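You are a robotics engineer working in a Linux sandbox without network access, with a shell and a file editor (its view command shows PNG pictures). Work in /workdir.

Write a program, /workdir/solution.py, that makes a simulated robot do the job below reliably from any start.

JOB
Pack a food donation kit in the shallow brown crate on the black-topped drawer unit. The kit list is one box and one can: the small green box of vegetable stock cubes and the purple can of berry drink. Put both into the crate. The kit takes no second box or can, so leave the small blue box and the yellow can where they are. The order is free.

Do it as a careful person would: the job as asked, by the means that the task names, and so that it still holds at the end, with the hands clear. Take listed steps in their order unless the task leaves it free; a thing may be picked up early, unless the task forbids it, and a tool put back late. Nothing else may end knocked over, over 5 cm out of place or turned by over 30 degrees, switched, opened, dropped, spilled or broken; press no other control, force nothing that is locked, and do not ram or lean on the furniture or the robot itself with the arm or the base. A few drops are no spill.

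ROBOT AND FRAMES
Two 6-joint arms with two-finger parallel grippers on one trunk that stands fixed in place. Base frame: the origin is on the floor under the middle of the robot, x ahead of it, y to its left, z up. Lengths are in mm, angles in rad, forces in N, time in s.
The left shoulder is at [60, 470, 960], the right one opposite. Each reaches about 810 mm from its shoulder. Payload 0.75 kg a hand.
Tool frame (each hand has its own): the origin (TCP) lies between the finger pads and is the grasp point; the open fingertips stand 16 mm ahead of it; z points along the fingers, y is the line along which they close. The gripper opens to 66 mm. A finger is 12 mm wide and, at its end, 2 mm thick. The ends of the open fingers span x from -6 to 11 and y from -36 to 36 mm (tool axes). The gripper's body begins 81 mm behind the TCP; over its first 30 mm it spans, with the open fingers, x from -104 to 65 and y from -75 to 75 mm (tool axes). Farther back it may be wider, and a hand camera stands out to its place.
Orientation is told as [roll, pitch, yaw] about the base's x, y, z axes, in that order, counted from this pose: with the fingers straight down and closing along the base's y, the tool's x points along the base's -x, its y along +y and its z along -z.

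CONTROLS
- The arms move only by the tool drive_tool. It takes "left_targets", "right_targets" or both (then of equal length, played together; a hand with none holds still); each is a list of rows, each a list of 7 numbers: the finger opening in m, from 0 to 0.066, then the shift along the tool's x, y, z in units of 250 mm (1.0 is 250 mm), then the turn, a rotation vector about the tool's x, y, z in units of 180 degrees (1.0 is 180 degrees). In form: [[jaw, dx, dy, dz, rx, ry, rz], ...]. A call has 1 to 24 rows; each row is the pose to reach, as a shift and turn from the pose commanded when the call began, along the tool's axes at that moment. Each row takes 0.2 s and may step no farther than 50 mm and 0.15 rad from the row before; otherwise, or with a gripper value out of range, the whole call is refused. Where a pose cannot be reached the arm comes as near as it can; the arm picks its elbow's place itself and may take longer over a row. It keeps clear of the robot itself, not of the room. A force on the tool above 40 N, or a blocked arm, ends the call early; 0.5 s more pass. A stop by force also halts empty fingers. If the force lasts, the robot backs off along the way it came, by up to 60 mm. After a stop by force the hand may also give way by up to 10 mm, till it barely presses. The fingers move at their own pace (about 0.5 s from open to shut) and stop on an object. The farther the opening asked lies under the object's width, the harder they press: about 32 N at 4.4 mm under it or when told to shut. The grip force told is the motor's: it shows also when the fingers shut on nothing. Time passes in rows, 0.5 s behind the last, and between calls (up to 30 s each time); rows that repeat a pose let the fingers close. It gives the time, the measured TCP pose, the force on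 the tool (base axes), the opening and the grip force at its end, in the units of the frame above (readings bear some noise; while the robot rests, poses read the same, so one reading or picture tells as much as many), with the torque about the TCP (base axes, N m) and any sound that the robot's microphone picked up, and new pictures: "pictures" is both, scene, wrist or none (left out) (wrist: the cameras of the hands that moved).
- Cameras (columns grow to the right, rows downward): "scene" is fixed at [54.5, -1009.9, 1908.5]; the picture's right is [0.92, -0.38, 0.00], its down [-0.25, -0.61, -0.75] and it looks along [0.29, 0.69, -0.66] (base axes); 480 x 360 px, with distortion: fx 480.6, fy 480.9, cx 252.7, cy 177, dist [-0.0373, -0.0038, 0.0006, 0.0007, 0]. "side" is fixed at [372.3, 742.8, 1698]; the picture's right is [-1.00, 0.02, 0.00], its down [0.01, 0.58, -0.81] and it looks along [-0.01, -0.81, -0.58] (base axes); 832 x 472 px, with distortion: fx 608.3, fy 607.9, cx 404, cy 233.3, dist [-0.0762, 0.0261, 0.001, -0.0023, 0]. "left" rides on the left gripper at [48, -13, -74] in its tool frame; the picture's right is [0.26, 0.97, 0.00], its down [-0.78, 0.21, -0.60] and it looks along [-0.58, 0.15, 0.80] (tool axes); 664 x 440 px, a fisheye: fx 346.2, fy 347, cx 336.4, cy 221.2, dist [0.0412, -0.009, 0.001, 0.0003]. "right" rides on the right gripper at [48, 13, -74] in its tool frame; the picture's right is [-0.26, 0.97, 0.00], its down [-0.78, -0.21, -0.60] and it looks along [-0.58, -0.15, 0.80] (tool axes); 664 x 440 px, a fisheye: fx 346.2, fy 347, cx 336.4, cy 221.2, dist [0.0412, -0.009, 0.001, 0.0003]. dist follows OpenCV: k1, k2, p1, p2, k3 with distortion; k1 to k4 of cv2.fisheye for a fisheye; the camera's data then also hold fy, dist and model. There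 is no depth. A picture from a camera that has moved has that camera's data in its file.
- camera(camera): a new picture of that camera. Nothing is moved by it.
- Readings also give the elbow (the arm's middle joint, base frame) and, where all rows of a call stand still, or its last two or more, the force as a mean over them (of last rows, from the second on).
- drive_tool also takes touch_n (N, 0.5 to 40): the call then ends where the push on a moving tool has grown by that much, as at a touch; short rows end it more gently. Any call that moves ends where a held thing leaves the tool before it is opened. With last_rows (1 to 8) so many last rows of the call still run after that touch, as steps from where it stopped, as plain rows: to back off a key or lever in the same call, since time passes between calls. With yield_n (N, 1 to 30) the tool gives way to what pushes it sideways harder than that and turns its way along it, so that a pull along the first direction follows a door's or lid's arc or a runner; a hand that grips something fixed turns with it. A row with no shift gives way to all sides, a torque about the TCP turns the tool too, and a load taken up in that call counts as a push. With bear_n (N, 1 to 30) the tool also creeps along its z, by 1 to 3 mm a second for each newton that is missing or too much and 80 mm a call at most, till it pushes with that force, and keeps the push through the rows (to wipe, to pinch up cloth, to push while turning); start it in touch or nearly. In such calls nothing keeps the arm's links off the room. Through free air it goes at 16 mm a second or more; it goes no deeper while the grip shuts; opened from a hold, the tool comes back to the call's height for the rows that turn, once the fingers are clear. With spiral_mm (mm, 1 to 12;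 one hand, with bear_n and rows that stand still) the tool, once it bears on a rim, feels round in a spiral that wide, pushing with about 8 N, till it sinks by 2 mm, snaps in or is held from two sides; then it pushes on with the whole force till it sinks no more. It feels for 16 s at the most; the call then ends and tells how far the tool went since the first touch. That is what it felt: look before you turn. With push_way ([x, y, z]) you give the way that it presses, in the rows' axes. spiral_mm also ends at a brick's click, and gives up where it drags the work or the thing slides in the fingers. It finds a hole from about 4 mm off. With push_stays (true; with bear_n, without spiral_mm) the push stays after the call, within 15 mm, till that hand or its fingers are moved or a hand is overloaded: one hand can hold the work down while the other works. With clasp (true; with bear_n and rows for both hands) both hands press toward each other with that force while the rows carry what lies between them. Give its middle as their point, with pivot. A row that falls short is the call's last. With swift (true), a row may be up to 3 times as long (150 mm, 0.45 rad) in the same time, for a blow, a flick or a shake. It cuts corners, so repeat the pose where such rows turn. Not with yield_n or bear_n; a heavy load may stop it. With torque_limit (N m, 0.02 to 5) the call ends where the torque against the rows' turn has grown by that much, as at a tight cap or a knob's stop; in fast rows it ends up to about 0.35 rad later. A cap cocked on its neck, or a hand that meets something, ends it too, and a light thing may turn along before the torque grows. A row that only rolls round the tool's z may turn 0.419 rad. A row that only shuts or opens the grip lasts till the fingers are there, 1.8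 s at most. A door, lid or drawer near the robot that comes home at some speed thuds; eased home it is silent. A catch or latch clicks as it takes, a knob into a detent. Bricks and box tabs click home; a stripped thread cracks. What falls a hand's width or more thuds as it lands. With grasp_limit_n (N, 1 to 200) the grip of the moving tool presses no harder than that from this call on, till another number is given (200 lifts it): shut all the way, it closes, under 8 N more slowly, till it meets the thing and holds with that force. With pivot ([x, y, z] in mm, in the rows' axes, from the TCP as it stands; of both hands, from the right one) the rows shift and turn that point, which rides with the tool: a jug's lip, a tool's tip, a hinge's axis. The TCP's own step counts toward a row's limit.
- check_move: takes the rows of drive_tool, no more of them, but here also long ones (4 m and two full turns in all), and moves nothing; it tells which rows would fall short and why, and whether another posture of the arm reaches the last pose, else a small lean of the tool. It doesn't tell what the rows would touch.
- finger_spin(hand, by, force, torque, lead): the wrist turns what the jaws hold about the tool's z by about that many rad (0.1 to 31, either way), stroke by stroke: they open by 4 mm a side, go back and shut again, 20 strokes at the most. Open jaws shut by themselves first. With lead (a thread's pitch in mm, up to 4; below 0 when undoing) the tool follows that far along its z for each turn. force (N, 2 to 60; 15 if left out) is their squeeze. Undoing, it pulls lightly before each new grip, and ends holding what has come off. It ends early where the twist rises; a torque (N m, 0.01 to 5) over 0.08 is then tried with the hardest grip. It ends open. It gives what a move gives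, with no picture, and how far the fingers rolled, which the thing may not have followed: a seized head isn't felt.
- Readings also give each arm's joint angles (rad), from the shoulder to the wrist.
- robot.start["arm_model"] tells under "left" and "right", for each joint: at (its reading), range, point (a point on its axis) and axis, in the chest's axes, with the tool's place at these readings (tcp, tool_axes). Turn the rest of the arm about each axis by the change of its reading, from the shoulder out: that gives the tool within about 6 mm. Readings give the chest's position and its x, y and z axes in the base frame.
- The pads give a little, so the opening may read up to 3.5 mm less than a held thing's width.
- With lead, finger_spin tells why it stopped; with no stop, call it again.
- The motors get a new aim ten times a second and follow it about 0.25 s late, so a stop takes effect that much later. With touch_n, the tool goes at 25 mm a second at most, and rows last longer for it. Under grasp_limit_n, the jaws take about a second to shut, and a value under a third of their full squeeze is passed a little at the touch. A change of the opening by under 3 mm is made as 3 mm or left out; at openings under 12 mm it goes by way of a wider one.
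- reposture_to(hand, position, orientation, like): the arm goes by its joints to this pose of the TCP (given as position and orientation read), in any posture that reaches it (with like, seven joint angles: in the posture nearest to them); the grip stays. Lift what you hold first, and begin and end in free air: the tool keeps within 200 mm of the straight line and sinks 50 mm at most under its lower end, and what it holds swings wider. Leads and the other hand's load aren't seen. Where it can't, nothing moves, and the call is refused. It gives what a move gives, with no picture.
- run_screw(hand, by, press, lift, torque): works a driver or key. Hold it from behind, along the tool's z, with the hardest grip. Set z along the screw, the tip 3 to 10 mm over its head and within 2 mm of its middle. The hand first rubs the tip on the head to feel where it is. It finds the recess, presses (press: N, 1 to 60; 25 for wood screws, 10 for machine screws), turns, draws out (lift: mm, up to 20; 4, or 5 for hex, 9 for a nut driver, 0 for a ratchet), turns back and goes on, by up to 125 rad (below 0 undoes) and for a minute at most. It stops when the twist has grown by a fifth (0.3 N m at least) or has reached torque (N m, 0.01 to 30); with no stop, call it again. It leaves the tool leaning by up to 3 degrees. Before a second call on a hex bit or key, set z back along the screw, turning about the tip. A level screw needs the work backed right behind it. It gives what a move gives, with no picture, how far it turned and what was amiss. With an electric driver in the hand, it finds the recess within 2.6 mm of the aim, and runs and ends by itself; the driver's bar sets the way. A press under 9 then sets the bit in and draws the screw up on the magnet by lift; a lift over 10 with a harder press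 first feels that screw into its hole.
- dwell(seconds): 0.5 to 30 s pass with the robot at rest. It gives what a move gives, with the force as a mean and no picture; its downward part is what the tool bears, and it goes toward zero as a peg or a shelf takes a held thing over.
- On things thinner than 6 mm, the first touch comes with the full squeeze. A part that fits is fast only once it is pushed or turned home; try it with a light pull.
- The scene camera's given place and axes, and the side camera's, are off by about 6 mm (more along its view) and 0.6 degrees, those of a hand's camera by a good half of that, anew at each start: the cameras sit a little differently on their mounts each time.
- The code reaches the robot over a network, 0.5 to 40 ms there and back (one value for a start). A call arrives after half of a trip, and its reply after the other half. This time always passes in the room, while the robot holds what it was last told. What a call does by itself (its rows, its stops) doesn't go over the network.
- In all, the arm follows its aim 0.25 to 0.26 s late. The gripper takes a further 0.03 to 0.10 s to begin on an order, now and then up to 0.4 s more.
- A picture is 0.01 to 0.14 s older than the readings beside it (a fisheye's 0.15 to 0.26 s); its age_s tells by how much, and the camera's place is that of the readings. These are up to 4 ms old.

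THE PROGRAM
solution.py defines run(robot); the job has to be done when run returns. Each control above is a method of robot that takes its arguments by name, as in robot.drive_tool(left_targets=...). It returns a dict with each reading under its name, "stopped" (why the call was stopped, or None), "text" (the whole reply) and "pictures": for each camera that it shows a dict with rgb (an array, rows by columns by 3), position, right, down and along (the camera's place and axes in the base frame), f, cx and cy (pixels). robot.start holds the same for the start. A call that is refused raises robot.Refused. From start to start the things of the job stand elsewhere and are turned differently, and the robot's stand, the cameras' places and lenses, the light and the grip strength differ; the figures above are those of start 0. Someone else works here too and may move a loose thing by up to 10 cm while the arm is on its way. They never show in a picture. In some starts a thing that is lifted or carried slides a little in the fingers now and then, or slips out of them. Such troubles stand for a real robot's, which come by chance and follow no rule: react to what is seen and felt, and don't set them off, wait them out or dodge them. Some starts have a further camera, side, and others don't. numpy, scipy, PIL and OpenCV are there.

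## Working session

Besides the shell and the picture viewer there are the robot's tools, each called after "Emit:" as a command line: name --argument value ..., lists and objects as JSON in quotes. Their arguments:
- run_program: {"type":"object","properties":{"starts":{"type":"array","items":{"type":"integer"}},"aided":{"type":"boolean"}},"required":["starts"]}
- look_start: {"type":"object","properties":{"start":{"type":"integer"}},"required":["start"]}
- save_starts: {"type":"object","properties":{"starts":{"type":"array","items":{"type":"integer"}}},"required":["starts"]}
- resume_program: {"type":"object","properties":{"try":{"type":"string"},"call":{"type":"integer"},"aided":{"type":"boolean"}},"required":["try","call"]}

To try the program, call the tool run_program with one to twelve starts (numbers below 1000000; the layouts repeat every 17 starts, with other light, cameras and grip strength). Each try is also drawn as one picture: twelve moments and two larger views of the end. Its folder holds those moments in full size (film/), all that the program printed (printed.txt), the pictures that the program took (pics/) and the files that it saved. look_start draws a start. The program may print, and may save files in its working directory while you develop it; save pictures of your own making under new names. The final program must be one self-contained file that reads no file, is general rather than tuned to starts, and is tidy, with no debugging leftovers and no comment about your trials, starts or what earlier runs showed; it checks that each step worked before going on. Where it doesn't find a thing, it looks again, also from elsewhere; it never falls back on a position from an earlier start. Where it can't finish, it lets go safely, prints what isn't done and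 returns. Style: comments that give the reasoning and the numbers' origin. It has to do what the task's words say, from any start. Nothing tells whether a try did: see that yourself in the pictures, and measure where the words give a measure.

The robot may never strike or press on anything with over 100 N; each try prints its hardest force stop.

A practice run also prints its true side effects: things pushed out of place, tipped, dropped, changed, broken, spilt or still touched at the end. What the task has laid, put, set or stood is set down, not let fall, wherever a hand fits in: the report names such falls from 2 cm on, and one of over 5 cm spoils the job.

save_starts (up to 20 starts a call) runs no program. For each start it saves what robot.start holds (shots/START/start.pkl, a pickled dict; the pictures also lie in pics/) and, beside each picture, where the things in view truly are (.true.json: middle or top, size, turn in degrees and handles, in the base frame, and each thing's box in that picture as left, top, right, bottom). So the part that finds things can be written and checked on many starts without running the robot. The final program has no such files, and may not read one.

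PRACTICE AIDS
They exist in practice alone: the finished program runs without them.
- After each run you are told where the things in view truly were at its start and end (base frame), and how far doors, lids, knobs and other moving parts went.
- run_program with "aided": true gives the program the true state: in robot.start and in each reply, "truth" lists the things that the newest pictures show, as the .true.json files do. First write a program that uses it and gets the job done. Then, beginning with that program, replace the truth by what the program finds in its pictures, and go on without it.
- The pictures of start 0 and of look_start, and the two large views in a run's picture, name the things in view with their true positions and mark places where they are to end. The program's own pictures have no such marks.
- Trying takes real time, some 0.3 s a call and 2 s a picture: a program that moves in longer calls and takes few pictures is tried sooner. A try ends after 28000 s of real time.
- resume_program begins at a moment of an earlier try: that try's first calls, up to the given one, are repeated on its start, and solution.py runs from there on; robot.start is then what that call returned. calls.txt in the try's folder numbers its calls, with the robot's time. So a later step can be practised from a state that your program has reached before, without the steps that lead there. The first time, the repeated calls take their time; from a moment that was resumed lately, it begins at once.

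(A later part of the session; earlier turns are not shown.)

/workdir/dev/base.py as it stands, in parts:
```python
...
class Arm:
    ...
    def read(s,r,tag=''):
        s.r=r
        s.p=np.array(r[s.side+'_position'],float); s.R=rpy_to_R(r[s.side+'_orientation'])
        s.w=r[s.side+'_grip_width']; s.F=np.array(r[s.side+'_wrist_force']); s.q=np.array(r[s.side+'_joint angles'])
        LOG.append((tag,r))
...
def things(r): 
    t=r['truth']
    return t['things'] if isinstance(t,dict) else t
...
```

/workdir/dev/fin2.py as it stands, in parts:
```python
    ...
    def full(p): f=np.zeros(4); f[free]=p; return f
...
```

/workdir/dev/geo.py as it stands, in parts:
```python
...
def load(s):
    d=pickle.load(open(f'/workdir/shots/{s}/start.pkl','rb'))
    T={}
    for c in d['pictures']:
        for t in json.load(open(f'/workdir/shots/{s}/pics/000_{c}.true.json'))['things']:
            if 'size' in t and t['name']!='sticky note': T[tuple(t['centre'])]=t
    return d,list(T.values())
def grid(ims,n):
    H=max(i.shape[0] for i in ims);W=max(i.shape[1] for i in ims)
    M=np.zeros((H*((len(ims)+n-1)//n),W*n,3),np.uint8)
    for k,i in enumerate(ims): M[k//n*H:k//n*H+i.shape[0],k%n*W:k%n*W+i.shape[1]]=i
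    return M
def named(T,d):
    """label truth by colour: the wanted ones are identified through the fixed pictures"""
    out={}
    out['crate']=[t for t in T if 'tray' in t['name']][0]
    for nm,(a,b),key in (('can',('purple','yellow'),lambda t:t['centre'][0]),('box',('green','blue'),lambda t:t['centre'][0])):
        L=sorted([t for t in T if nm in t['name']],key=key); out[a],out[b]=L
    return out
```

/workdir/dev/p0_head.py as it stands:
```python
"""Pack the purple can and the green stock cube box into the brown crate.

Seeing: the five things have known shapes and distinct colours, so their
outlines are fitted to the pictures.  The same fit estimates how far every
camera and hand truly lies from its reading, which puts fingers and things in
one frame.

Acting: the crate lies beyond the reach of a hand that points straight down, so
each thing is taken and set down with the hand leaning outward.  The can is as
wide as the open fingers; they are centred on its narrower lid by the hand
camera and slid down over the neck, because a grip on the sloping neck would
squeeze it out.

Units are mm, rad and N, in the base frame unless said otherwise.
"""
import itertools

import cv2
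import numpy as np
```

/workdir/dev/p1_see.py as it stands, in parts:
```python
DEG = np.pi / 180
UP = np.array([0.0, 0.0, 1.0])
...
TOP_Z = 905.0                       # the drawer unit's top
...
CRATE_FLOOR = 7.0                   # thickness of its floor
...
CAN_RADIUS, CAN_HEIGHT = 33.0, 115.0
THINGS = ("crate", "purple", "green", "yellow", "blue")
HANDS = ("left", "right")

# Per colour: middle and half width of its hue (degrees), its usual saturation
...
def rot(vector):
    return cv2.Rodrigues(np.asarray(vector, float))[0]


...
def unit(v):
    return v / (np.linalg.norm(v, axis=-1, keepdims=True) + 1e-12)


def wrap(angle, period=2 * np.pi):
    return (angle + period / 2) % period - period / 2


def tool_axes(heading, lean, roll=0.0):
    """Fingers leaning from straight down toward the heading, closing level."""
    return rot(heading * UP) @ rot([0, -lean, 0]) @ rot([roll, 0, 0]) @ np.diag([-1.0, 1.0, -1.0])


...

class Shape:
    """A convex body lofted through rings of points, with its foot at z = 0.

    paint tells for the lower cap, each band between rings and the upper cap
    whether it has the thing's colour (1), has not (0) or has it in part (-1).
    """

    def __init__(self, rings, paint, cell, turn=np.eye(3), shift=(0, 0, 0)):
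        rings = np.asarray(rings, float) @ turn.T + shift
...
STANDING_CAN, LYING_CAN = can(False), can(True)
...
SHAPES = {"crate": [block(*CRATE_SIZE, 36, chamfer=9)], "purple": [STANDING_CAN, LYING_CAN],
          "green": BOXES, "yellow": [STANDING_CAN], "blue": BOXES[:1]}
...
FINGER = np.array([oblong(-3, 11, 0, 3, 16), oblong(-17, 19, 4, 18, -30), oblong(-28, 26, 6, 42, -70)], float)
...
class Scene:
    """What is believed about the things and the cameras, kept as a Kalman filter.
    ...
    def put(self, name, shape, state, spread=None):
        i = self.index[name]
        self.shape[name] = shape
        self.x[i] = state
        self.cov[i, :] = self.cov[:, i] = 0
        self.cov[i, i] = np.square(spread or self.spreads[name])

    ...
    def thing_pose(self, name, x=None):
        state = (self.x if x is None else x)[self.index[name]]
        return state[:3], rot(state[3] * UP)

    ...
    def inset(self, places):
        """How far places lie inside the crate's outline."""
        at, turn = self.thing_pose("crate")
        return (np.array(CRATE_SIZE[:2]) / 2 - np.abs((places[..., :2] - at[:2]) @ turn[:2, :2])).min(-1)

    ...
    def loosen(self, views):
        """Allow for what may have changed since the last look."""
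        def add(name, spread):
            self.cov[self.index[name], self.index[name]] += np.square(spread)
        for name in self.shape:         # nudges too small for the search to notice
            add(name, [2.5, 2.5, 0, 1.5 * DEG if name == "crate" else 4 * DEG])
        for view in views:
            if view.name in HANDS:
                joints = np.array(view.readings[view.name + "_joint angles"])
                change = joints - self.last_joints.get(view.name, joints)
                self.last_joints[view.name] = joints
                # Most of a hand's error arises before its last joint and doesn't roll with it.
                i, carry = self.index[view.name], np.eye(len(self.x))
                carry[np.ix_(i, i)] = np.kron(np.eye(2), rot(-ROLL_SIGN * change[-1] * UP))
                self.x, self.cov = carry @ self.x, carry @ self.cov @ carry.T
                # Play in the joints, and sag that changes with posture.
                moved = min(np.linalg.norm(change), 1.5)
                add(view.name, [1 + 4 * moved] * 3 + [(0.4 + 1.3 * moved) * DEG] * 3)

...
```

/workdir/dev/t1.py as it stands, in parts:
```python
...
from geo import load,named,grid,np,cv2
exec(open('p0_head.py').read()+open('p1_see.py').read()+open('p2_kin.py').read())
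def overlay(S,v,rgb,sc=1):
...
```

```bash
cd /workdir/dev; python - <<'EOF'
s=open('p1_see.py').read()
def sub(a,b,new):
    global s
    i=s.index(a); j=s.index(b,i) if b else len(s)
    s=s[:i]+new+s[j:]
sub("def tool_axes(","class Shape:",'''def tool_axes(poses):
    """A pose is x, y, z, heading and lean: the fingers lean from straight down
    toward the heading, and close level."""
    heading, lean = poses[..., 3], poses[..., 4]
    y = np.stack([-np.sin(heading), np.cos(heading), 0 * lean], -1)
    z = np.stack([np.sin(lean) * np.cos(heading), np.sin(lean) * np.sin(heading), -np.cos(lean)], -1)
    return np.stack([np.cross(y, z), y, z], -1)


def read_pose(reply, hand):
    roll, pitch, yaw = np.diag(reply[hand + "_orientation"])
    return np.array(reply[hand + "_position"], float), rot(yaw) @ rot(pitch) @ rot(roll) * [-1, 1, -1]


''')
s=s.replace("rot(-ROLL_SIGN * change[-1] * UP)","rot(-ROLL_SENSE[view.name] * change[-1] * UP)")
s=s.replace('''HANDS = ("left", "right")
''','''
# The arms, from robot.start["arm_model"]; the left one is the right one's mirror image.
HANDS = ("left", "right")
SHOULDER = {"left": np.array([60.0, 470.0, 960.0]), "right": np.array([60.0, -470.0, 960.0])}
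ROLL_SENSE = {"left": -1, "right": 1}
UPPER_ARM, FOREARM, WRIST_TO_TCP = 306.0, 300.0, 200.0
JAW_OPEN = 66.0
''')
open('p1_see.py','w').write(s)
EOF
cat > p2_kin.py <<'EOF'


# ---------------------------------------------------------------- planning

RISE = np.array([0.0, 0.0, 1.0, 0.0, 0.0])      # one mm upward, as a change of pose
LEANS = np.arange(0, 51, 5) * DEG


def hull_points(x0, x1, y0, y1, z0, z1):
    """Points on a block's surface, at most 20 mm apart."""
    lines = [np.linspace(a, b, int(np.ceil((b - a) / 20)) + 1) for a, b in ((x0, x1), (y0, y1), (z0, z1))]
    points = np.array(list(itertools.product(*lines)))
    return points[((points == points.min(0)) | (points == points.max(0))).any(1)]


# The gripper's body within its told bounds: the finger rail, the hand camera
# on the side toward the robot, the bracket on the far side, and the motor.
BODY = np.vstack([hull_points(-30, 30, -75, 75, -120, -81), hull_points(35, 65, -28, 28, -100, -74),
                  hull_points(-104, -35, -25, 25, -120, -81), hull_points(-35, 35, -35, 35, -200, -140)])


def hand_points(jaw):
    finger = np.vstack([np.linspace(a, b, 4).reshape(-1, 3) for a, b in zip(FINGER, FINGER[1:])]) + [0, jaw / 2, 0]
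    return np.vstack([finger, finger * [1, -1, 1], BODY])


def shortfall(margin, wanted):
    """The cost of a margin in mm: it grows below the wanted one, and steeply below zero."""
    return np.maximum(wanted - margin, 0) ** 2 + 30 * np.minimum(margin, 0) ** 2


class Grasp:
    """A way to hold a thing: its shape, the hand's pose, and the opening with which it comes."""

    def __init__(self, shape, pose):
        self.shape, self.pose = shape, pose
        self.width = 2 * shape.half[1]
        self.jaw = min(self.width + 28, JAW_OPEN)   # 14 mm a side is thrice the aiming error
        self.height = self.height_on(shape)
        # The thing's edges in the tool frame.
        self.load = (shape.edge_points[::4] - self.height * UP) @ tool_axes(np.array([0, 0, 0, 0, pose[4]]))

    @staticmethod
    def height_on(shape):
        """The TCP's height over the thing's foot: high, to keep the hand above the
        crate's rim, but on a can's full width and with the fingertips off the top."""
        if shape is STANDING_CAN:
            return 78.0
        return CAN_RADIUS + 2 if shape is LYING_CAN else max(2 * shape.half[2] - 14, 26)

    def back(self, distance):
        """The pose that far back along the fingers, from where the hand's camera sees the thing."""
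        return self.pose - np.r_[distance * tool_axes(self.pose)[:, 2], 0, 0]


class Planner:
    """Chooses poses and routes for one hand by their margins of reach and clearance."""

    def __init__(self, scene, hand):
        self.scene, self.hand, self.shoulder = scene, hand, SHOULDER[hand]

    def bearing(self, places):
        return np.arctan2(places[..., 1] - self.shoulder[1], places[..., 0] - self.shoulder[0])

    def reading_for(self, poses):
        """What the arm reads when the hand truly has these poses."""
        error = self.scene.state(self.hand)
        axes = tool_axes(poses) @ rot(error[3:]).T
        return poses[..., :3] - axes @ error[:3], axes

    def slack(self, poses):
        """How far poses lie within the arm's range, with a radian counted as 200 mm."""
        at, axes = self.reading_for(poses)
        wrist = at - WRIST_TO_TCP * axes[..., 2] - self.shoulder
        reach = np.linalg.norm(wrist, axis=-1)
        corner = np.arccos(np.clip((FOREARM ** 2 + reach ** 2 - UPPER_ARM ** 2) / (2 * FOREARM * reach), -1, 1))
        slope = (np.arcsin(wrist[..., 2] / reach) - corner)[..., None]
        forearm = np.cos(slope) * unit(wrist * [1, 1, 0]) + np.sin(slope) * UP
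        bend = np.arccos(np.clip((forearm * axes[..., 2]).sum(-1), -1, 1))
        roll = np.arccos(np.clip((unit(np.cross(forearm, axes[..., 2])) * axes[..., 1]).sum(-1), -1, 1))
        # The arm is driven to 598 mm at most and sags from there.  The wrist bends
        # to 2.2 rad and rolls to 2.97; nearly straight, it would spin the forearm.
        return np.minimum.reduce([590 - reach, reach - 170, 200 * (2.14 - bend), 200 * (bend - 0.12),
                                  200 * (2.85 - roll)])

    def eased(self, poses):
        """The poses with as much more lean as the arm needs to reach them, 20 degrees at most."""
        options = poses + np.arange(21).reshape(-1, *[1] * poses.ndim) * np.array([0, 0, 0, 0, DEG])
        extra = np.minimum(self.slack(options), 4).argmax(0)
        return np.take_along_axis(options, extra[None, ..., None], 0)[0]

    def clearance(self, poses, points, without=(), top=True):
        """Per pose, the least distance from these points of the tool frame to the top and the things."""
        world = points @ np.swapaxes(tool_axes(poses), -1, -2) + poses[..., None, :3]
        gaps = [world[..., 2] - TOP_Z if top else np.full(world.shape[:-1], np.inf)]
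        for name, shape in self.scene.shape.items():
            if name in without:
                continue
            at, turn = self.scene.thing_pose(name)
            local = (world - at) @ turn - shape.middle
            x, y, z = np.moveaxis(np.abs(local) - shape.half, -1, 0)
            if shape is STANDING_CAN:
                x, y = np.hypot(local[..., 0], local[..., 1]) - CAN_RADIUS, z.clip(max=0) - 99
            elif name == "crate":       # only its walls, which are as thick as its floor
                x, y = np.abs(np.maximum(x, y) + CRATE_FLOOR / 2) - CRATE_FLOOR / 2, z.clip(max=0) - 99
            outside = np.sqrt(x.clip(0) ** 2 + y.clip(0) ** 2 + z.clip(0) ** 2)
            gaps.append(outside + np.maximum.reduce([x, y, z]).clip(max=0))
        return np.min(gaps, 0).min(-1)

    def view(self, place, height=TOP_Z + 50):
        """A pose from which the hand's camera has the place above the fingers in its picture."""
        poses = np.array([[*place[:2], height, self.bearing(place), lean] for lean in LEANS[1:9]])
        poses[:, :3] -= tool_axes(poses) @ [-42, 0, 205]
        return poses[np.minimum(self.slack(poses), 15).argmax()]

    def route(self, start, goal, points, gap, without=()):
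        """Up, across and down, as low as leaves the gap around the points: the part across."""
        count = 2 + int(max(np.linalg.norm((goal - start)[:3]) / 25, abs(goal - start)[3] / 0.2))
        rises = np.array(list(itertools.product(np.arange(0, 161, 20), repeat=2)))
        ways = self.eased(np.linspace(start + rises[:, :1] * RISE, goal + rises[:, 1:] * RISE, count, axis=1))
        costs = rises.sum(1) / 4 + shortfall(self.slack(ways).min(1), 2)
        costs += [shortfall(self.clearance(way, points, without).min(), gap) for way in ways]
        return ways[costs.argmin()]

    def spot(self, name, grasp, lean, reserved=None):
        """The best pose for setting the thing down in the crate at this lean: (cost, pose)."""
        at, turn = self.scene.thing_pose("crate")
        # A wall may stand at the crate's end, so the hand keeps off the ends.
        places = at + np.array([(x, y, 0) for x in range(-90, 91, 6) for y in range(-112, 113, 16)]) @ turn.T
        poses = np.c_[places, self.bearing(places), np.full(len(places), lean)]
        poses[:, 2] = self.resting_height(grasp, lean, TOP_Z + CRATE_FLOOR)
        costs = shortfall(self.slack(poses), 16) - 0.05 * self.scene.inset(places).clip(max=90)
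        if reserved is not None:        # half the hand's width and half the can's, with 25 mm to spare
            costs += shortfall(np.linalg.norm(places[:, :2] - reserved[:2], axis=1) - 108, 25) / 2
        costs += shortfall(self.clearance(poses, grasp.load, [name], top=False), 28)
        best = np.argsort(costs)[:80]
        costs = costs[best] + shortfall(self.clearance(poses[best], hand_points(grasp.jaw), [name], top=False), 18)
        # A tilted thing tips into place when let go; a can stands it less well than a box.
        tilt = abs(lean - grasp.pose[4]) / DEG
        return costs.min() + (8 if grasp.shape is STANDING_CAN else 1.5) * tilt ** 2, poses[best[costs.argmin()]]

    @staticmethod
    def resting_height(grasp, lean, floor):
        return floor - (grasp.load @ tool_axes(np.array([0, 0, 0, 0, lean])).T)[:, 2].min()

    def best_spot(self, name, grasp, reserved):
        leans = grasp.pose[4] + np.arange(0, 31, 5) * DEG
        return min((self.spot(name, grasp, lean, reserved) for lean in leans), key=lambda found: found[0])

    def grasp_at(self, name, heading, lean):
        """The grasp nearest to this heading that closes across the thing."""
        shape, state = self.scene.shape[name], self.scene.state(name)
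        if shape is not STANDING_CAN:
            heading += wrap(state[3] - heading, np.pi)
        return Grasp(shape, np.r_[state[:2], state[2] + Grasp.height_on(shape), heading, lean])

    def best_grasp(self, name, reserved):
        """The grasp with the best margins, both here and in the crate."""
        bearing = self.bearing(self.scene.state(name))
        standing = self.scene.shape[name] is STANDING_CAN
        best = (np.inf, None)
        for lean in LEANS:
            grasps = [self.grasp_at(name, bearing + turn * DEG, lean)
                      for turn in ((0, -20, 20, -45, 45) if standing else (0, -120, 120))]
            there = self.best_spot(name, grasps[0], reserved)[0]
            for grasp in grasps:
                way = np.array([grasp.back(d) for d in (0, 30, 60, 90, 130)] + [grasp.pose + 50 * RISE])
                gap = self.clearance(way, hand_points(grasp.jaw), [name], top=False).min()
                cost = (there + shortfall(gap, 25) + shortfall(self.slack(way).min(), 16)
                        + 8 * (grasp.pose[3] - bearing) ** 2 + 30 * lean ** 2)
                if cost < best[0]:
                    best = (cost, grasp)
        return best
EOF
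cat > pl.py <<'EOF'
from t1 import *
for s in eval(sys.argv[1]):
    d,T=load(s); N=named(T,d); S=Scene(); h='left' if s%17==7 else 'right'
    for n in THINGS: S.put(n,SHAPES[n][0],[*N[n]['centre'][:2],905,np.radians(N[n].get('yaw',0))])
    P=Planner(S,h); t0=time.process_time()
    res=P.spot('green',P.grasp_at('green',0,25*DEG),25*DEG)[1]; out=f'{s:2d}'
    for n in ('purple','green'):
        c,g=P.best_grasp(n,res); c2,p=P.best_spot(n,g,res); res=None; hp=hand_points(g.jaw)
        w=P.route(g.pose,p,np.vstack([hp,g.load]),25,[n])
        out+=f" | {n[0]} cost {c:4.0f} hd {(g.pose[3]-P.bearing(g.pose))/DEG:4.0f} lean {g.pose[4]/DEG:.0f}>{p[4]/DEG:.0f} gap {P.clearance(g.pose,hp,[n],False):3.0f} sl {P.slack(g.pose):3.0f} ; r {np.linalg.norm(p[:2]-P.shoulder[:2]):.0f} sl {P.slack(p):3.0f} ld {P.clearance(p,g.load,[n],False):2.0f} hand {P.clearance(p,hp,[n],False):2.0f} ; up {w[0,2]-g.pose[2]:3.0f} {w[-1,2]-p[2]:3.0f} ln {w[-1,4]/DEG:.0f} cl {P.clearance(w,np.vstack([hp,g.load]),[n]).min():.0f}"
        S.put(n,SHAPES[n][0],[*p[:2],912,p[3]])
    print(out,f'{time.process_time()-t0:.1f}s')
EOF
python pl.py "range(17)"
```

```text
 0 | p cost    7 hd    0 lean 35>35 gap  34 sl  87 ; r 653 sl  17 ld 43 hand 38 ; up  60 120 ln 46 cl 24 | g cost    9 hd   62 lean 20>20 gap  59 sl 186 ; r 613 sl  17 ld 45 hand 20 ; up  40 140 ln 33 cl 23 2.2s
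 1 | p cost   -3 hd    0 lean 10>10 gap  74 sl 168 ; r 561 sl  17 ld 37 hand 51 ; up  60 120 ln 24 cl 26 | g cost    3 hd   51 lean 10>10 gap  25 sl 169 ; r 577 sl  17 ld 58 hand 35 ; up 100 100 ln 18 cl 32 2.1s
 2 | p cost   16 hd    0 lean 45>45 gap  24 sl  37 ; r 687 sl  19 ld 31 hand 21 ; up  80 120 ln 55 cl 28 | g cost   26 hd    9 lean 50>50 gap  47 sl  14 ; r 711 sl  20 ld 56 hand 16 ; up 100  80 ln 52 cl 24 1.9s
 3 | p cost   20 hd  -20 lean 50>50 gap  99 sl  74 ; r 698 sl  23 ld 37 hand 20 ; up  40 120 ln 59 cl 29 | g cost  114 hd   49 lean 35>40 gap  71 sl 124 ; r 680 sl  20 ld 28 hand 10 ; up  80 100 ln 46 cl 24 2.0s
 4 | p cost    8 hd    0 lean 35>35 gap  59 sl  86 ; r 655 sl  16 ld 31 hand 35 ; up  60 120 ln 47 cl 28 | g cost    7 hd   28 lean 25>25 gap 128 sl 129 ; r 635 sl  14 ld 29 hand 19 ; up  40 140 ln 38 cl 25 1.9s
 5 | p cost   15 hd    0 lean 45>45 gap  82 sl  36 ; r 689 sl  16 ld 48 hand 22 ; up  40 120 ln 56 cl 24 | g cost   46 hd  -79 lean 35>35 gap  93 sl 115 ; r 659 sl  24 ld 29 hand 13 ; up  40 140 ln 45 cl 24 2.0s
 6 | p cost   -0 hd    0 lean 20>20 gap  79 sl 156 ; r 598 sl  17 ld 37 hand 42 ; up  40 140 ln 36 cl 29 | g cost   65 hd   40 lean 35>35 gap  18 sl 133 ; r 638 sl  45 ld 57 hand 24 ; up 120  60 ln 35 cl 26 2.0s
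 7 | p cost   -1 hd    0 lean 20>20 gap  26 sl  70 ; r 278 sl 132 ld 48 hand 58 ; up  60 120 ln 20 cl 27 | g cost   -4 hd   11 lean 0>0 gap  37 sl 118 ; r 407 sl 142 ld 61 hand 31 ; up 100  80 ln 0 cl 24 2.0s
 8 | p cost   24 hd  -45 lean 50>50 gap  27 sl 133 ; r 695 sl  26 ld 31 hand 19 ; up 140  80 ln 52 cl 24 | g cost  121 hd  -98 lean 30>35 gap  84 sl 112 ; r 665 sl  19 ld 28 hand 11 ; up  40 140 ln 47 cl 32 1.9s
 9 | p cost    0 hd    0 lean 20>20 gap  30 sl 158 ; r 597 sl  19 ld 31 hand 37 ; up  60 140 ln 36 cl 26 | g cost   76 hd  109 lean 5>5 gap  19 sl 103 ; r 563 sl  13 ld 28 hand 28 ; up  80 120 ln 18 cl 25 1.9s
10 | p cost    4 hd    0 lean 30>30 gap  82 sl 116 ; r 636 sl  17 ld 37 hand 40 ; up  40 140 ln 45 cl 26 | g cost    1 hd   18 lean 20>20 gap  43 sl 144 ; r 610 sl  21 ld 34 hand 22 ; up 100 100 ln 27 cl 32 1.9s
11 | p cost   16 hd    0 lean 45>45 gap  71 sl  35 ; r 690 sl  15 ld 31 hand 28 ; up  40 140 ln 60 cl 26 | g cost  539 hd   77 lean 35>35 gap   9 sl  43 ; r 673 sl  12 ld 29 hand 12 ; up 100 100 ln 43 cl 32 1.9s
12 | p cost   20 hd  -20 lean 50>50 gap 124 sl  76 ; r 702 sl  19 ld 37 hand 18 ; up  40 140 ln 63 cl 25 | g cost  114 hd   -4 lean 35>40 gap  70 sl  80 ; r 679 sl  21 ld 28 hand 10 ; up  80 120 ln 48 cl 26 1.9s
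13 | p cost   11 hd    0 lean 40>40 gap 119 sl  68 ; r 668 sl  20 ld 31 hand 28 ; up  40 120 ln 50 cl 25 | g cost  689 hd   82 lean 25>25 gap   1 sl  64 ; r 621 sl  27 ld 27 hand 15 ; up 100 100 ln 30 cl 32 1.9s
14 | p cost    8 hd    0 lean 35>35 gap  31 sl  86 ; r 655 sl  16 ld 31 hand 35 ; up  40 140 ln 50 cl 32 | g cost   14 hd   13 lean 30>30 gap 136 sl  90 ; r 637 sl  29 ld 29 hand 15 ; up  40 140 ln 39 cl 28 1.9s
15 | p cost   15 hd    0 lean 45>45 gap 112 sl  35 ; r 689 sl  16 ld 37 hand 25 ; up  40 120 ln 56 cl 28 | g cost   37 hd  -42 lean 35>35 gap  36 sl 117 ; r 667 sl  18 ld 29 hand 13 ; up 100 100 ln 42 cl 32 1.9s
16 | p cost   11 hd    0 lean 40>40 gap  38 sl  61 ; r 673 sl  16 ld 43 hand 30 ; up  60 120 ln 52 cl 25 | g cost   21 hd  -88 lean 25>25 gap  52 sl 110 ; r 632 sl  17 ld 28 hand 19 ; up  60 120 ln 35 cl 25 1.9s
```

```bash
cd /workdir/dev; cat > pl2.py <<'EOF'
from t1 import *
ims=[]
for s in eval(sys.argv[1]):
    d,T=load(s); N=named(T,d); S=Scene(); h='left' if s%17==7 else 'right'
    for n in THINGS: S.put(n,SHAPES[n][0],[*N[n]['centre'][:2],905,np.radians(N[n].get('yaw',0))])
    P=Planner(S,h); im=np.full((640,640,3),255,np.uint8)
    px=lambda p:np.c_[(150-np.atleast_2d(p)[:,1])*.9,(830-np.atleast_2d(p)[:,0])*.9].astype(np.int32)
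    for n in THINGS:
        a,t=S.thing_pose(n); cv2.polylines(im,[cv2.convexHull(px(S.shape[n].corners@t.T+a))],True,{'c':(0,80,160),'p':(200,0,160),'g':(0,160,0),'y':(0,200,220),'b':(220,80,0)}[n[0]],2)
    cv2.circle(im,tuple(px(P.shoulder)[0]),8,0,-1); cv2.putText(im,str(s),(5,20),0,.7,0)
    res=P.spot('green',P.grasp_at('green',0,25*DEG),25*DEG)[1]
    for n in ('purple','green'):
        c,g=P.best_grasp(n,res); c2,p=P.best_spot(n,g,res); res=None; hp=hand_points(g.jaw)
        for q in (g.pose,p):
            W=hp@tool_axes(q).T+q[:3]
            for w,x in zip(W,px(W)):
                if w[2]<1040: cv2.circle(im,tuple(x),1,(0,0,255) if w[2]<985 else (120,120,120),-1)
        if n=='green':
          for turn in (-90,90):
            print(s,turn,[ (int(l),[int(P.clearance(P.grasp_at(n,P.bearing(S.state(n))+turn*DEG,l*DEG).pose,hp,[m for m in THINGS if m!=o],False)) for o in ('crate','purple','yellow','blue')],int(P.slack(P.grasp_at(n,P.bearing(S.state(n))+turn*DEG,l*DEG).back(130)))) for l in (0,15,25,35)])
        S.put(n,SHAPES[n][0],[*p[:2],912,p[3]])
    ims.append(im)
cv2.imwrite('c.png',grid(ims,3))
EOF
python pl2.py "[11,13,9,8,6,2]"
```

```text
11 -90 [(0, [11, 49, 48, 43], -33), (15, [3, 53, 71, 49], -49), (25, [1, 58, 90, 50], -60), (35, [0, 66, 111, 48], -69)]
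11 90 [(0, [11, 49, 76, 41], -33), (15, [17, 49, 57, 32], -17), (25, [19, 49, 48, 25], -7), (35, [21, 49, 33, 9], 1)]
13 -90 [(0, [12, 155, 172, 261], -3), (15, [21, 175, 194, 291], -14), (25, [23, 193, 212, 313], -21), (35, [21, 213, 231, 336], -28)]
13 90 [(0, [11, 185, 202, 297], -3), (15, [2, 165, 183, 275], 6), (25, [0, 152, 171, 260], 12), (35, [-1, 132, 150, 247], 18)]
9 -90 [(0, [18, 36, 125, 161], 45), (15, [15, 43, 151, 193], 68), (25, [9, 51, 172, 216], 82), (35, [6, 61, 195, 235], 96)]
9 90 [(0, [18, 36, 163, 193], 45), (15, [17, 36, 139, 172], 23), (25, [12, 35, 127, 156], 8), (35, [8, 35, 106, 143], -4)]
8 -90 [(0, [102, 237, 29, 99], 61), (15, [98, 254, 53, 133], 51), (25, [97, 268, 73, 155], 45), (35, [97, 284, 94, 163], 38)]
8 90 [(0, [102, 257, 57, 126], 61), (15, [98, 234, 37, 102], 70), (25, [95, 219, 28, 89], 75), (35, [93, 207, 15, 73], 80)]
6 -90 [(0, [1, 153, 159, 97], 53), (15, [-3, 160, 181, 123], 2), (25, [-1, 165, 199, 137], -51), (35, [-1, 172, 219, 135], -66)]
6 90 [(0, [3, 153, 189, 109], 53), (15, [9, 149, 170, 89], 109), (25, [13, 148, 157, 79], 147), (35, [17, 148, 139, 70], 185)]
2 -90 [(0, [35, 87, 146, 107], -26), (15, [20, 67, 161, 116], -68), (25, [6, 57, 172, 121], -108), (35, [-2, 45, 182, 126], -143)]
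2 90 [(0, [35, 57, 146, 108], 0), (15, [47, 79, 132, 99], 75), (25, [51, 98, 121, 95], 130), (35, [49, 119, 114, 91], 136)]
```

View /workdir/dev/c.png

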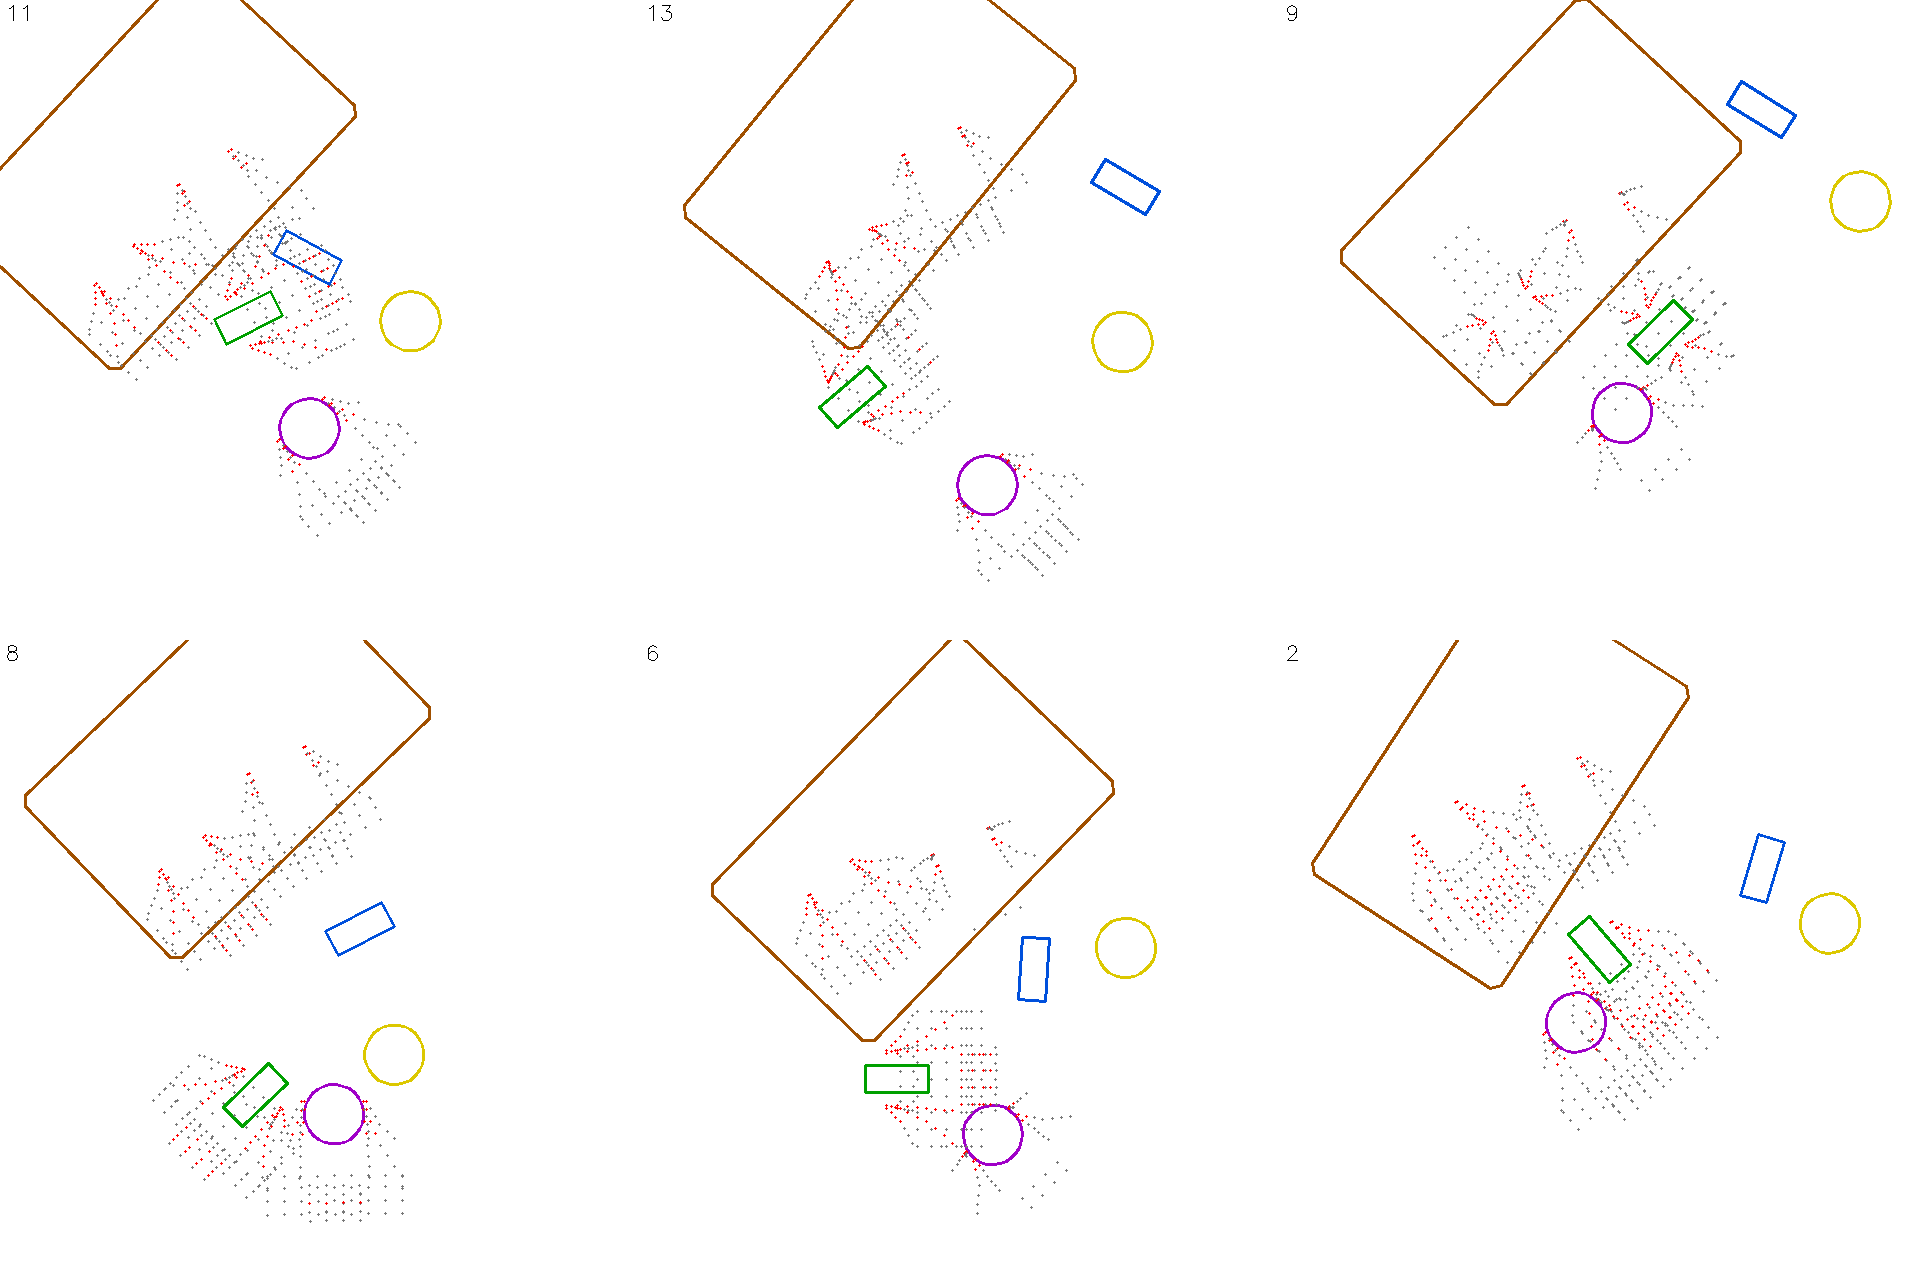

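```bash
cd /workdir/dev; python - <<'EOF'
s=open('p2_kin.py').read()
def sub(a,b,new):
    global s
    i=s.index(a); j=s.index(b,i) if b else len(s)
    s=s[:i]+new+s[j:]
s=s.replace("def __init__(self, shape, pose):\n        self.shape, self.pose = shape, pose","def __init__(self, shape, pose, play):\n        self.shape, self.pose, self.play = shape, pose, play")
s=s.replace("self.jaw = min(self.width + 28, JAW_OPEN)   # 14 mm a side is thrice the aiming error","self.jaw = min(self.width + 2 * play, JAW_OPEN)")
s=s.replace("its shape, the hand's pose, and the opening with which it comes.","its shape, the hand's pose, and the play beside each open finger.")
s=s.replace("def grasp_at(self, name, heading, lean):","def grasp_at(self, name, heading, lean, play=13):").replace("heading, lean])\n\n    def best_grasp","heading, lean], play)\n\n    def best_grasp")
sub("    def best_grasp(",None,'''    def best_grasp(self, name, reserved):
        """The grasp with the best margins, both here and in the crate."""
        bearing = self.bearing(self.scene.state(name))
        # A standing can is best seen from a leaning hand, and can be taken from any
        # side.  The aim is good to 3 mm, so 7 mm of play will do in a tight place.
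        if self.scene.shape[name] is STANDING_CAN:
            leans, liked, options = LEANS[3:], 35 * DEG, [(turn, 0) for turn in (0, -20, 20, -45, 45)]
        else:
            leans, liked, options = LEANS[:-2], 15 * DEG, list(itertools.product((-90, 90), (13, 7)))
        best = (np.inf, None)
        for lean in leans:
            grasps = [self.grasp_at(name, bearing + turn * DEG, lean, play) for turn, play in options]
            there = self.best_spot(name, grasps[0], reserved)[0] + 100 * (lean - liked) ** 2
            for grasp in grasps:
                way = np.array([grasp.back(d) for d in (0, 20, 40, 60, 80)] + [grasp.pose + 30 * RISE])
                gap = self.clearance(way, hand_points(grasp.jaw), [name], top=False).min()
                cost = (there + shortfall(gap, 22) + shortfall(self.slack(way).min(), 10)
                        + 8 * (grasp.pose[3] - bearing) ** 2 - 5 * grasp.play)
                if cost < best[0]:
                    best = (cost, grasp)
        return best
''')
open('p2_kin.py','w').write(s)
EOF
python pl.py "range(17)"
```

```text
 0 | p cost   -4 hd    0 lean 35>35 gap  34 sl  87 ; r 653 sl  17 ld 43 hand 38 ; up  60 120 ln 46 cl 24 | g cost  -59 hd   62 lean 20>20 gap  59 sl 186 ; r 613 sl  17 ld 45 hand 20 ; up  40 140 ln 33 cl 23 1.6s
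 1 | p cost   -4 hd    0 lean 35>35 gap  69 sl  87 ; r 588 sl  78 ld 67 hand 38 ; up  80 100 ln 35 cl 25 | g cost  -63 hd   51 lean 15>15 gap  28 sl 179 ; r 578 sl  33 ld 58 hand 29 ; up 100 100 ln 19 cl 32 1.6s
 2 | p cost   -1 hd    0 lean 45>45 gap  24 sl  37 ; r 687 sl  19 ld 31 hand 21 ; up  80 120 ln 55 cl 28 | g cost  -36 hd    9 lean 25>25 gap  52 sl 130 ; r 633 sl  16 ld 32 hand 13 ; up 100 100 ln 33 cl 32 1.4s
 3 | p cost    4 hd    0 lean 50>50 gap  88 sl   9 ; r 698 sl  23 ld 37 hand 20 ; up  40 120 ln 59 cl 29 | g cost   50 hd   49 lean 35>40 gap  72 sl 124 ; r 680 sl  20 ld 28 hand 10 ; up  80 100 ln 46 cl 24 1.5s
 4 | p cost   -4 hd    0 lean 40>40 gap  59 sl  61 ; r 673 sl  16 ld 49 hand 30 ; up  60 120 ln 52 cl 28 | g cost  -61 hd   28 lean 25>25 gap 128 sl 129 ; r 635 sl  14 ld 29 hand 19 ; up  40 140 ln 38 cl 25 1.4s
 5 | p cost   -0 hd    0 lean 45>45 gap  82 sl  36 ; r 689 sl  16 ld 48 hand 22 ; up  40 120 ln 56 cl 24 | g cost  -18 hd  -79 lean 35>35 gap  93 sl 115 ; r 659 sl  24 ld 29 hand 13 ; up  40 140 ln 45 cl 24 1.5s
 6 | p cost   -4 hd    0 lean 35>35 gap  76 sl  93 ; r 654 sl  17 ld 79 hand 45 ; up  40 160 ln 53 cl 29 | g cost  -40 hd   40 lean 35>35 gap  18 sl 133 ; r 635 sl  48 ld 63 hand 28 ; up 100  80 ln 35 cl 24 1.5s
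 7 | p cost   -4 hd    0 lean 35>35 gap  29 sl 111 ; r 278 sl  84 ld 48 hand 39 ; up  60 120 ln 35 cl 27 | g cost  -69 hd   11 lean 15>15 gap  33 sl 162 ; r 423 sl 162 ld 77 hand 23 ; up 100  80 ln 15 cl 24 1.5s
 8 | p cost    5 hd  -20 lean 50>50 gap  21 sl  79 ; r 695 sl  26 ld 31 hand 19 ; up 140  80 ln 52 cl 24 | g cost   54 hd  -98 lean 30>35 gap  84 sl 112 ; r 665 sl  19 ld 28 hand 11 ; up  40 140 ln 47 cl 32 1.5s
 9 | p cost   -4 hd    0 lean 35>35 gap  30 sl  86 ; r 643 sl  27 ld 55 hand 38 ; up  80 120 ln 44 cl 27 | g cost  -30 hd  -71 lean 10>10 gap  17 sl 118 ; r 575 sl  19 ld 40 hand 27 ; up 100 100 ln 18 cl 33 1.5s
10 | p cost   -4 hd    0 lean 35>35 gap  81 sl  95 ; r 653 sl  18 ld 55 hand 38 ; up  40 140 ln 49 cl 25 | g cost  -67 hd   18 lean 20>20 gap  44 sl 144 ; r 610 sl  21 ld 34 hand 22 ; up 100 100 ln 27 cl 32 1.5s
11 | p cost    1 hd    0 lean 45>45 gap  71 sl  35 ; r 690 sl  15 ld 31 hand 28 ; up  40 140 ln 60 cl 26 | g cost   50 hd   77 lean 30>35 gap  18 sl  40 ; r 673 sl  11 ld 28 hand 14 ; up 100 100 ln 44 cl 33 1.5s
12 | p cost    3 hd    0 lean 50>50 gap 105 sl  11 ; r 702 sl  19 ld 37 hand 18 ; up  60 120 ln 60 cl 31 | g cost   50 hd   -4 lean 35>40 gap  70 sl  80 ; r 679 sl  21 ld 28 hand 10 ; up  80 120 ln 48 cl 26 1.5s
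13 | p cost   -3 hd    0 lean 40>40 gap 119 sl  68 ; r 668 sl  20 ld 31 hand 28 ; up  40 120 ln 50 cl 25 | g cost   -7 hd  -98 lean 25>25 gap  24 sl  41 ; r 621 sl  27 ld 27 hand 15 ; up 100 100 ln 30 cl 31 1.5s
14 | p cost   -4 hd    0 lean 40>40 gap  31 sl  61 ; r 673 sl  16 ld 49 hand 30 ; up  40 140 ln 55 cl 27 | g cost  -53 hd   13 lean 30>30 gap 136 sl  90 ; r 637 sl  29 ld 29 hand 15 ; up  40 140 ln 39 cl 28 1.5s
15 | p cost   -1 hd    0 lean 45>45 gap 112 sl  35 ; r 689 sl  16 ld 37 hand 25 ; up  40 120 ln 56 cl 28 | g cost  -27 hd  -42 lean 35>35 gap  37 sl 117 ; r 667 sl  18 ld 29 hand 13 ; up 100 100 ln 42 cl 32 1.5s
16 | p cost   -3 hd    0 lean 40>40 gap  38 sl  61 ; r 673 sl  16 ld 43 hand 30 ; up  60 120 ln 52 cl 25 | g cost  -47 hd  -88 lean 25>25 gap  52 sl 110 ; r 632 sl  17 ld 28 hand 19 ; up  60 120 ln 35 cl 25 1.5s
```

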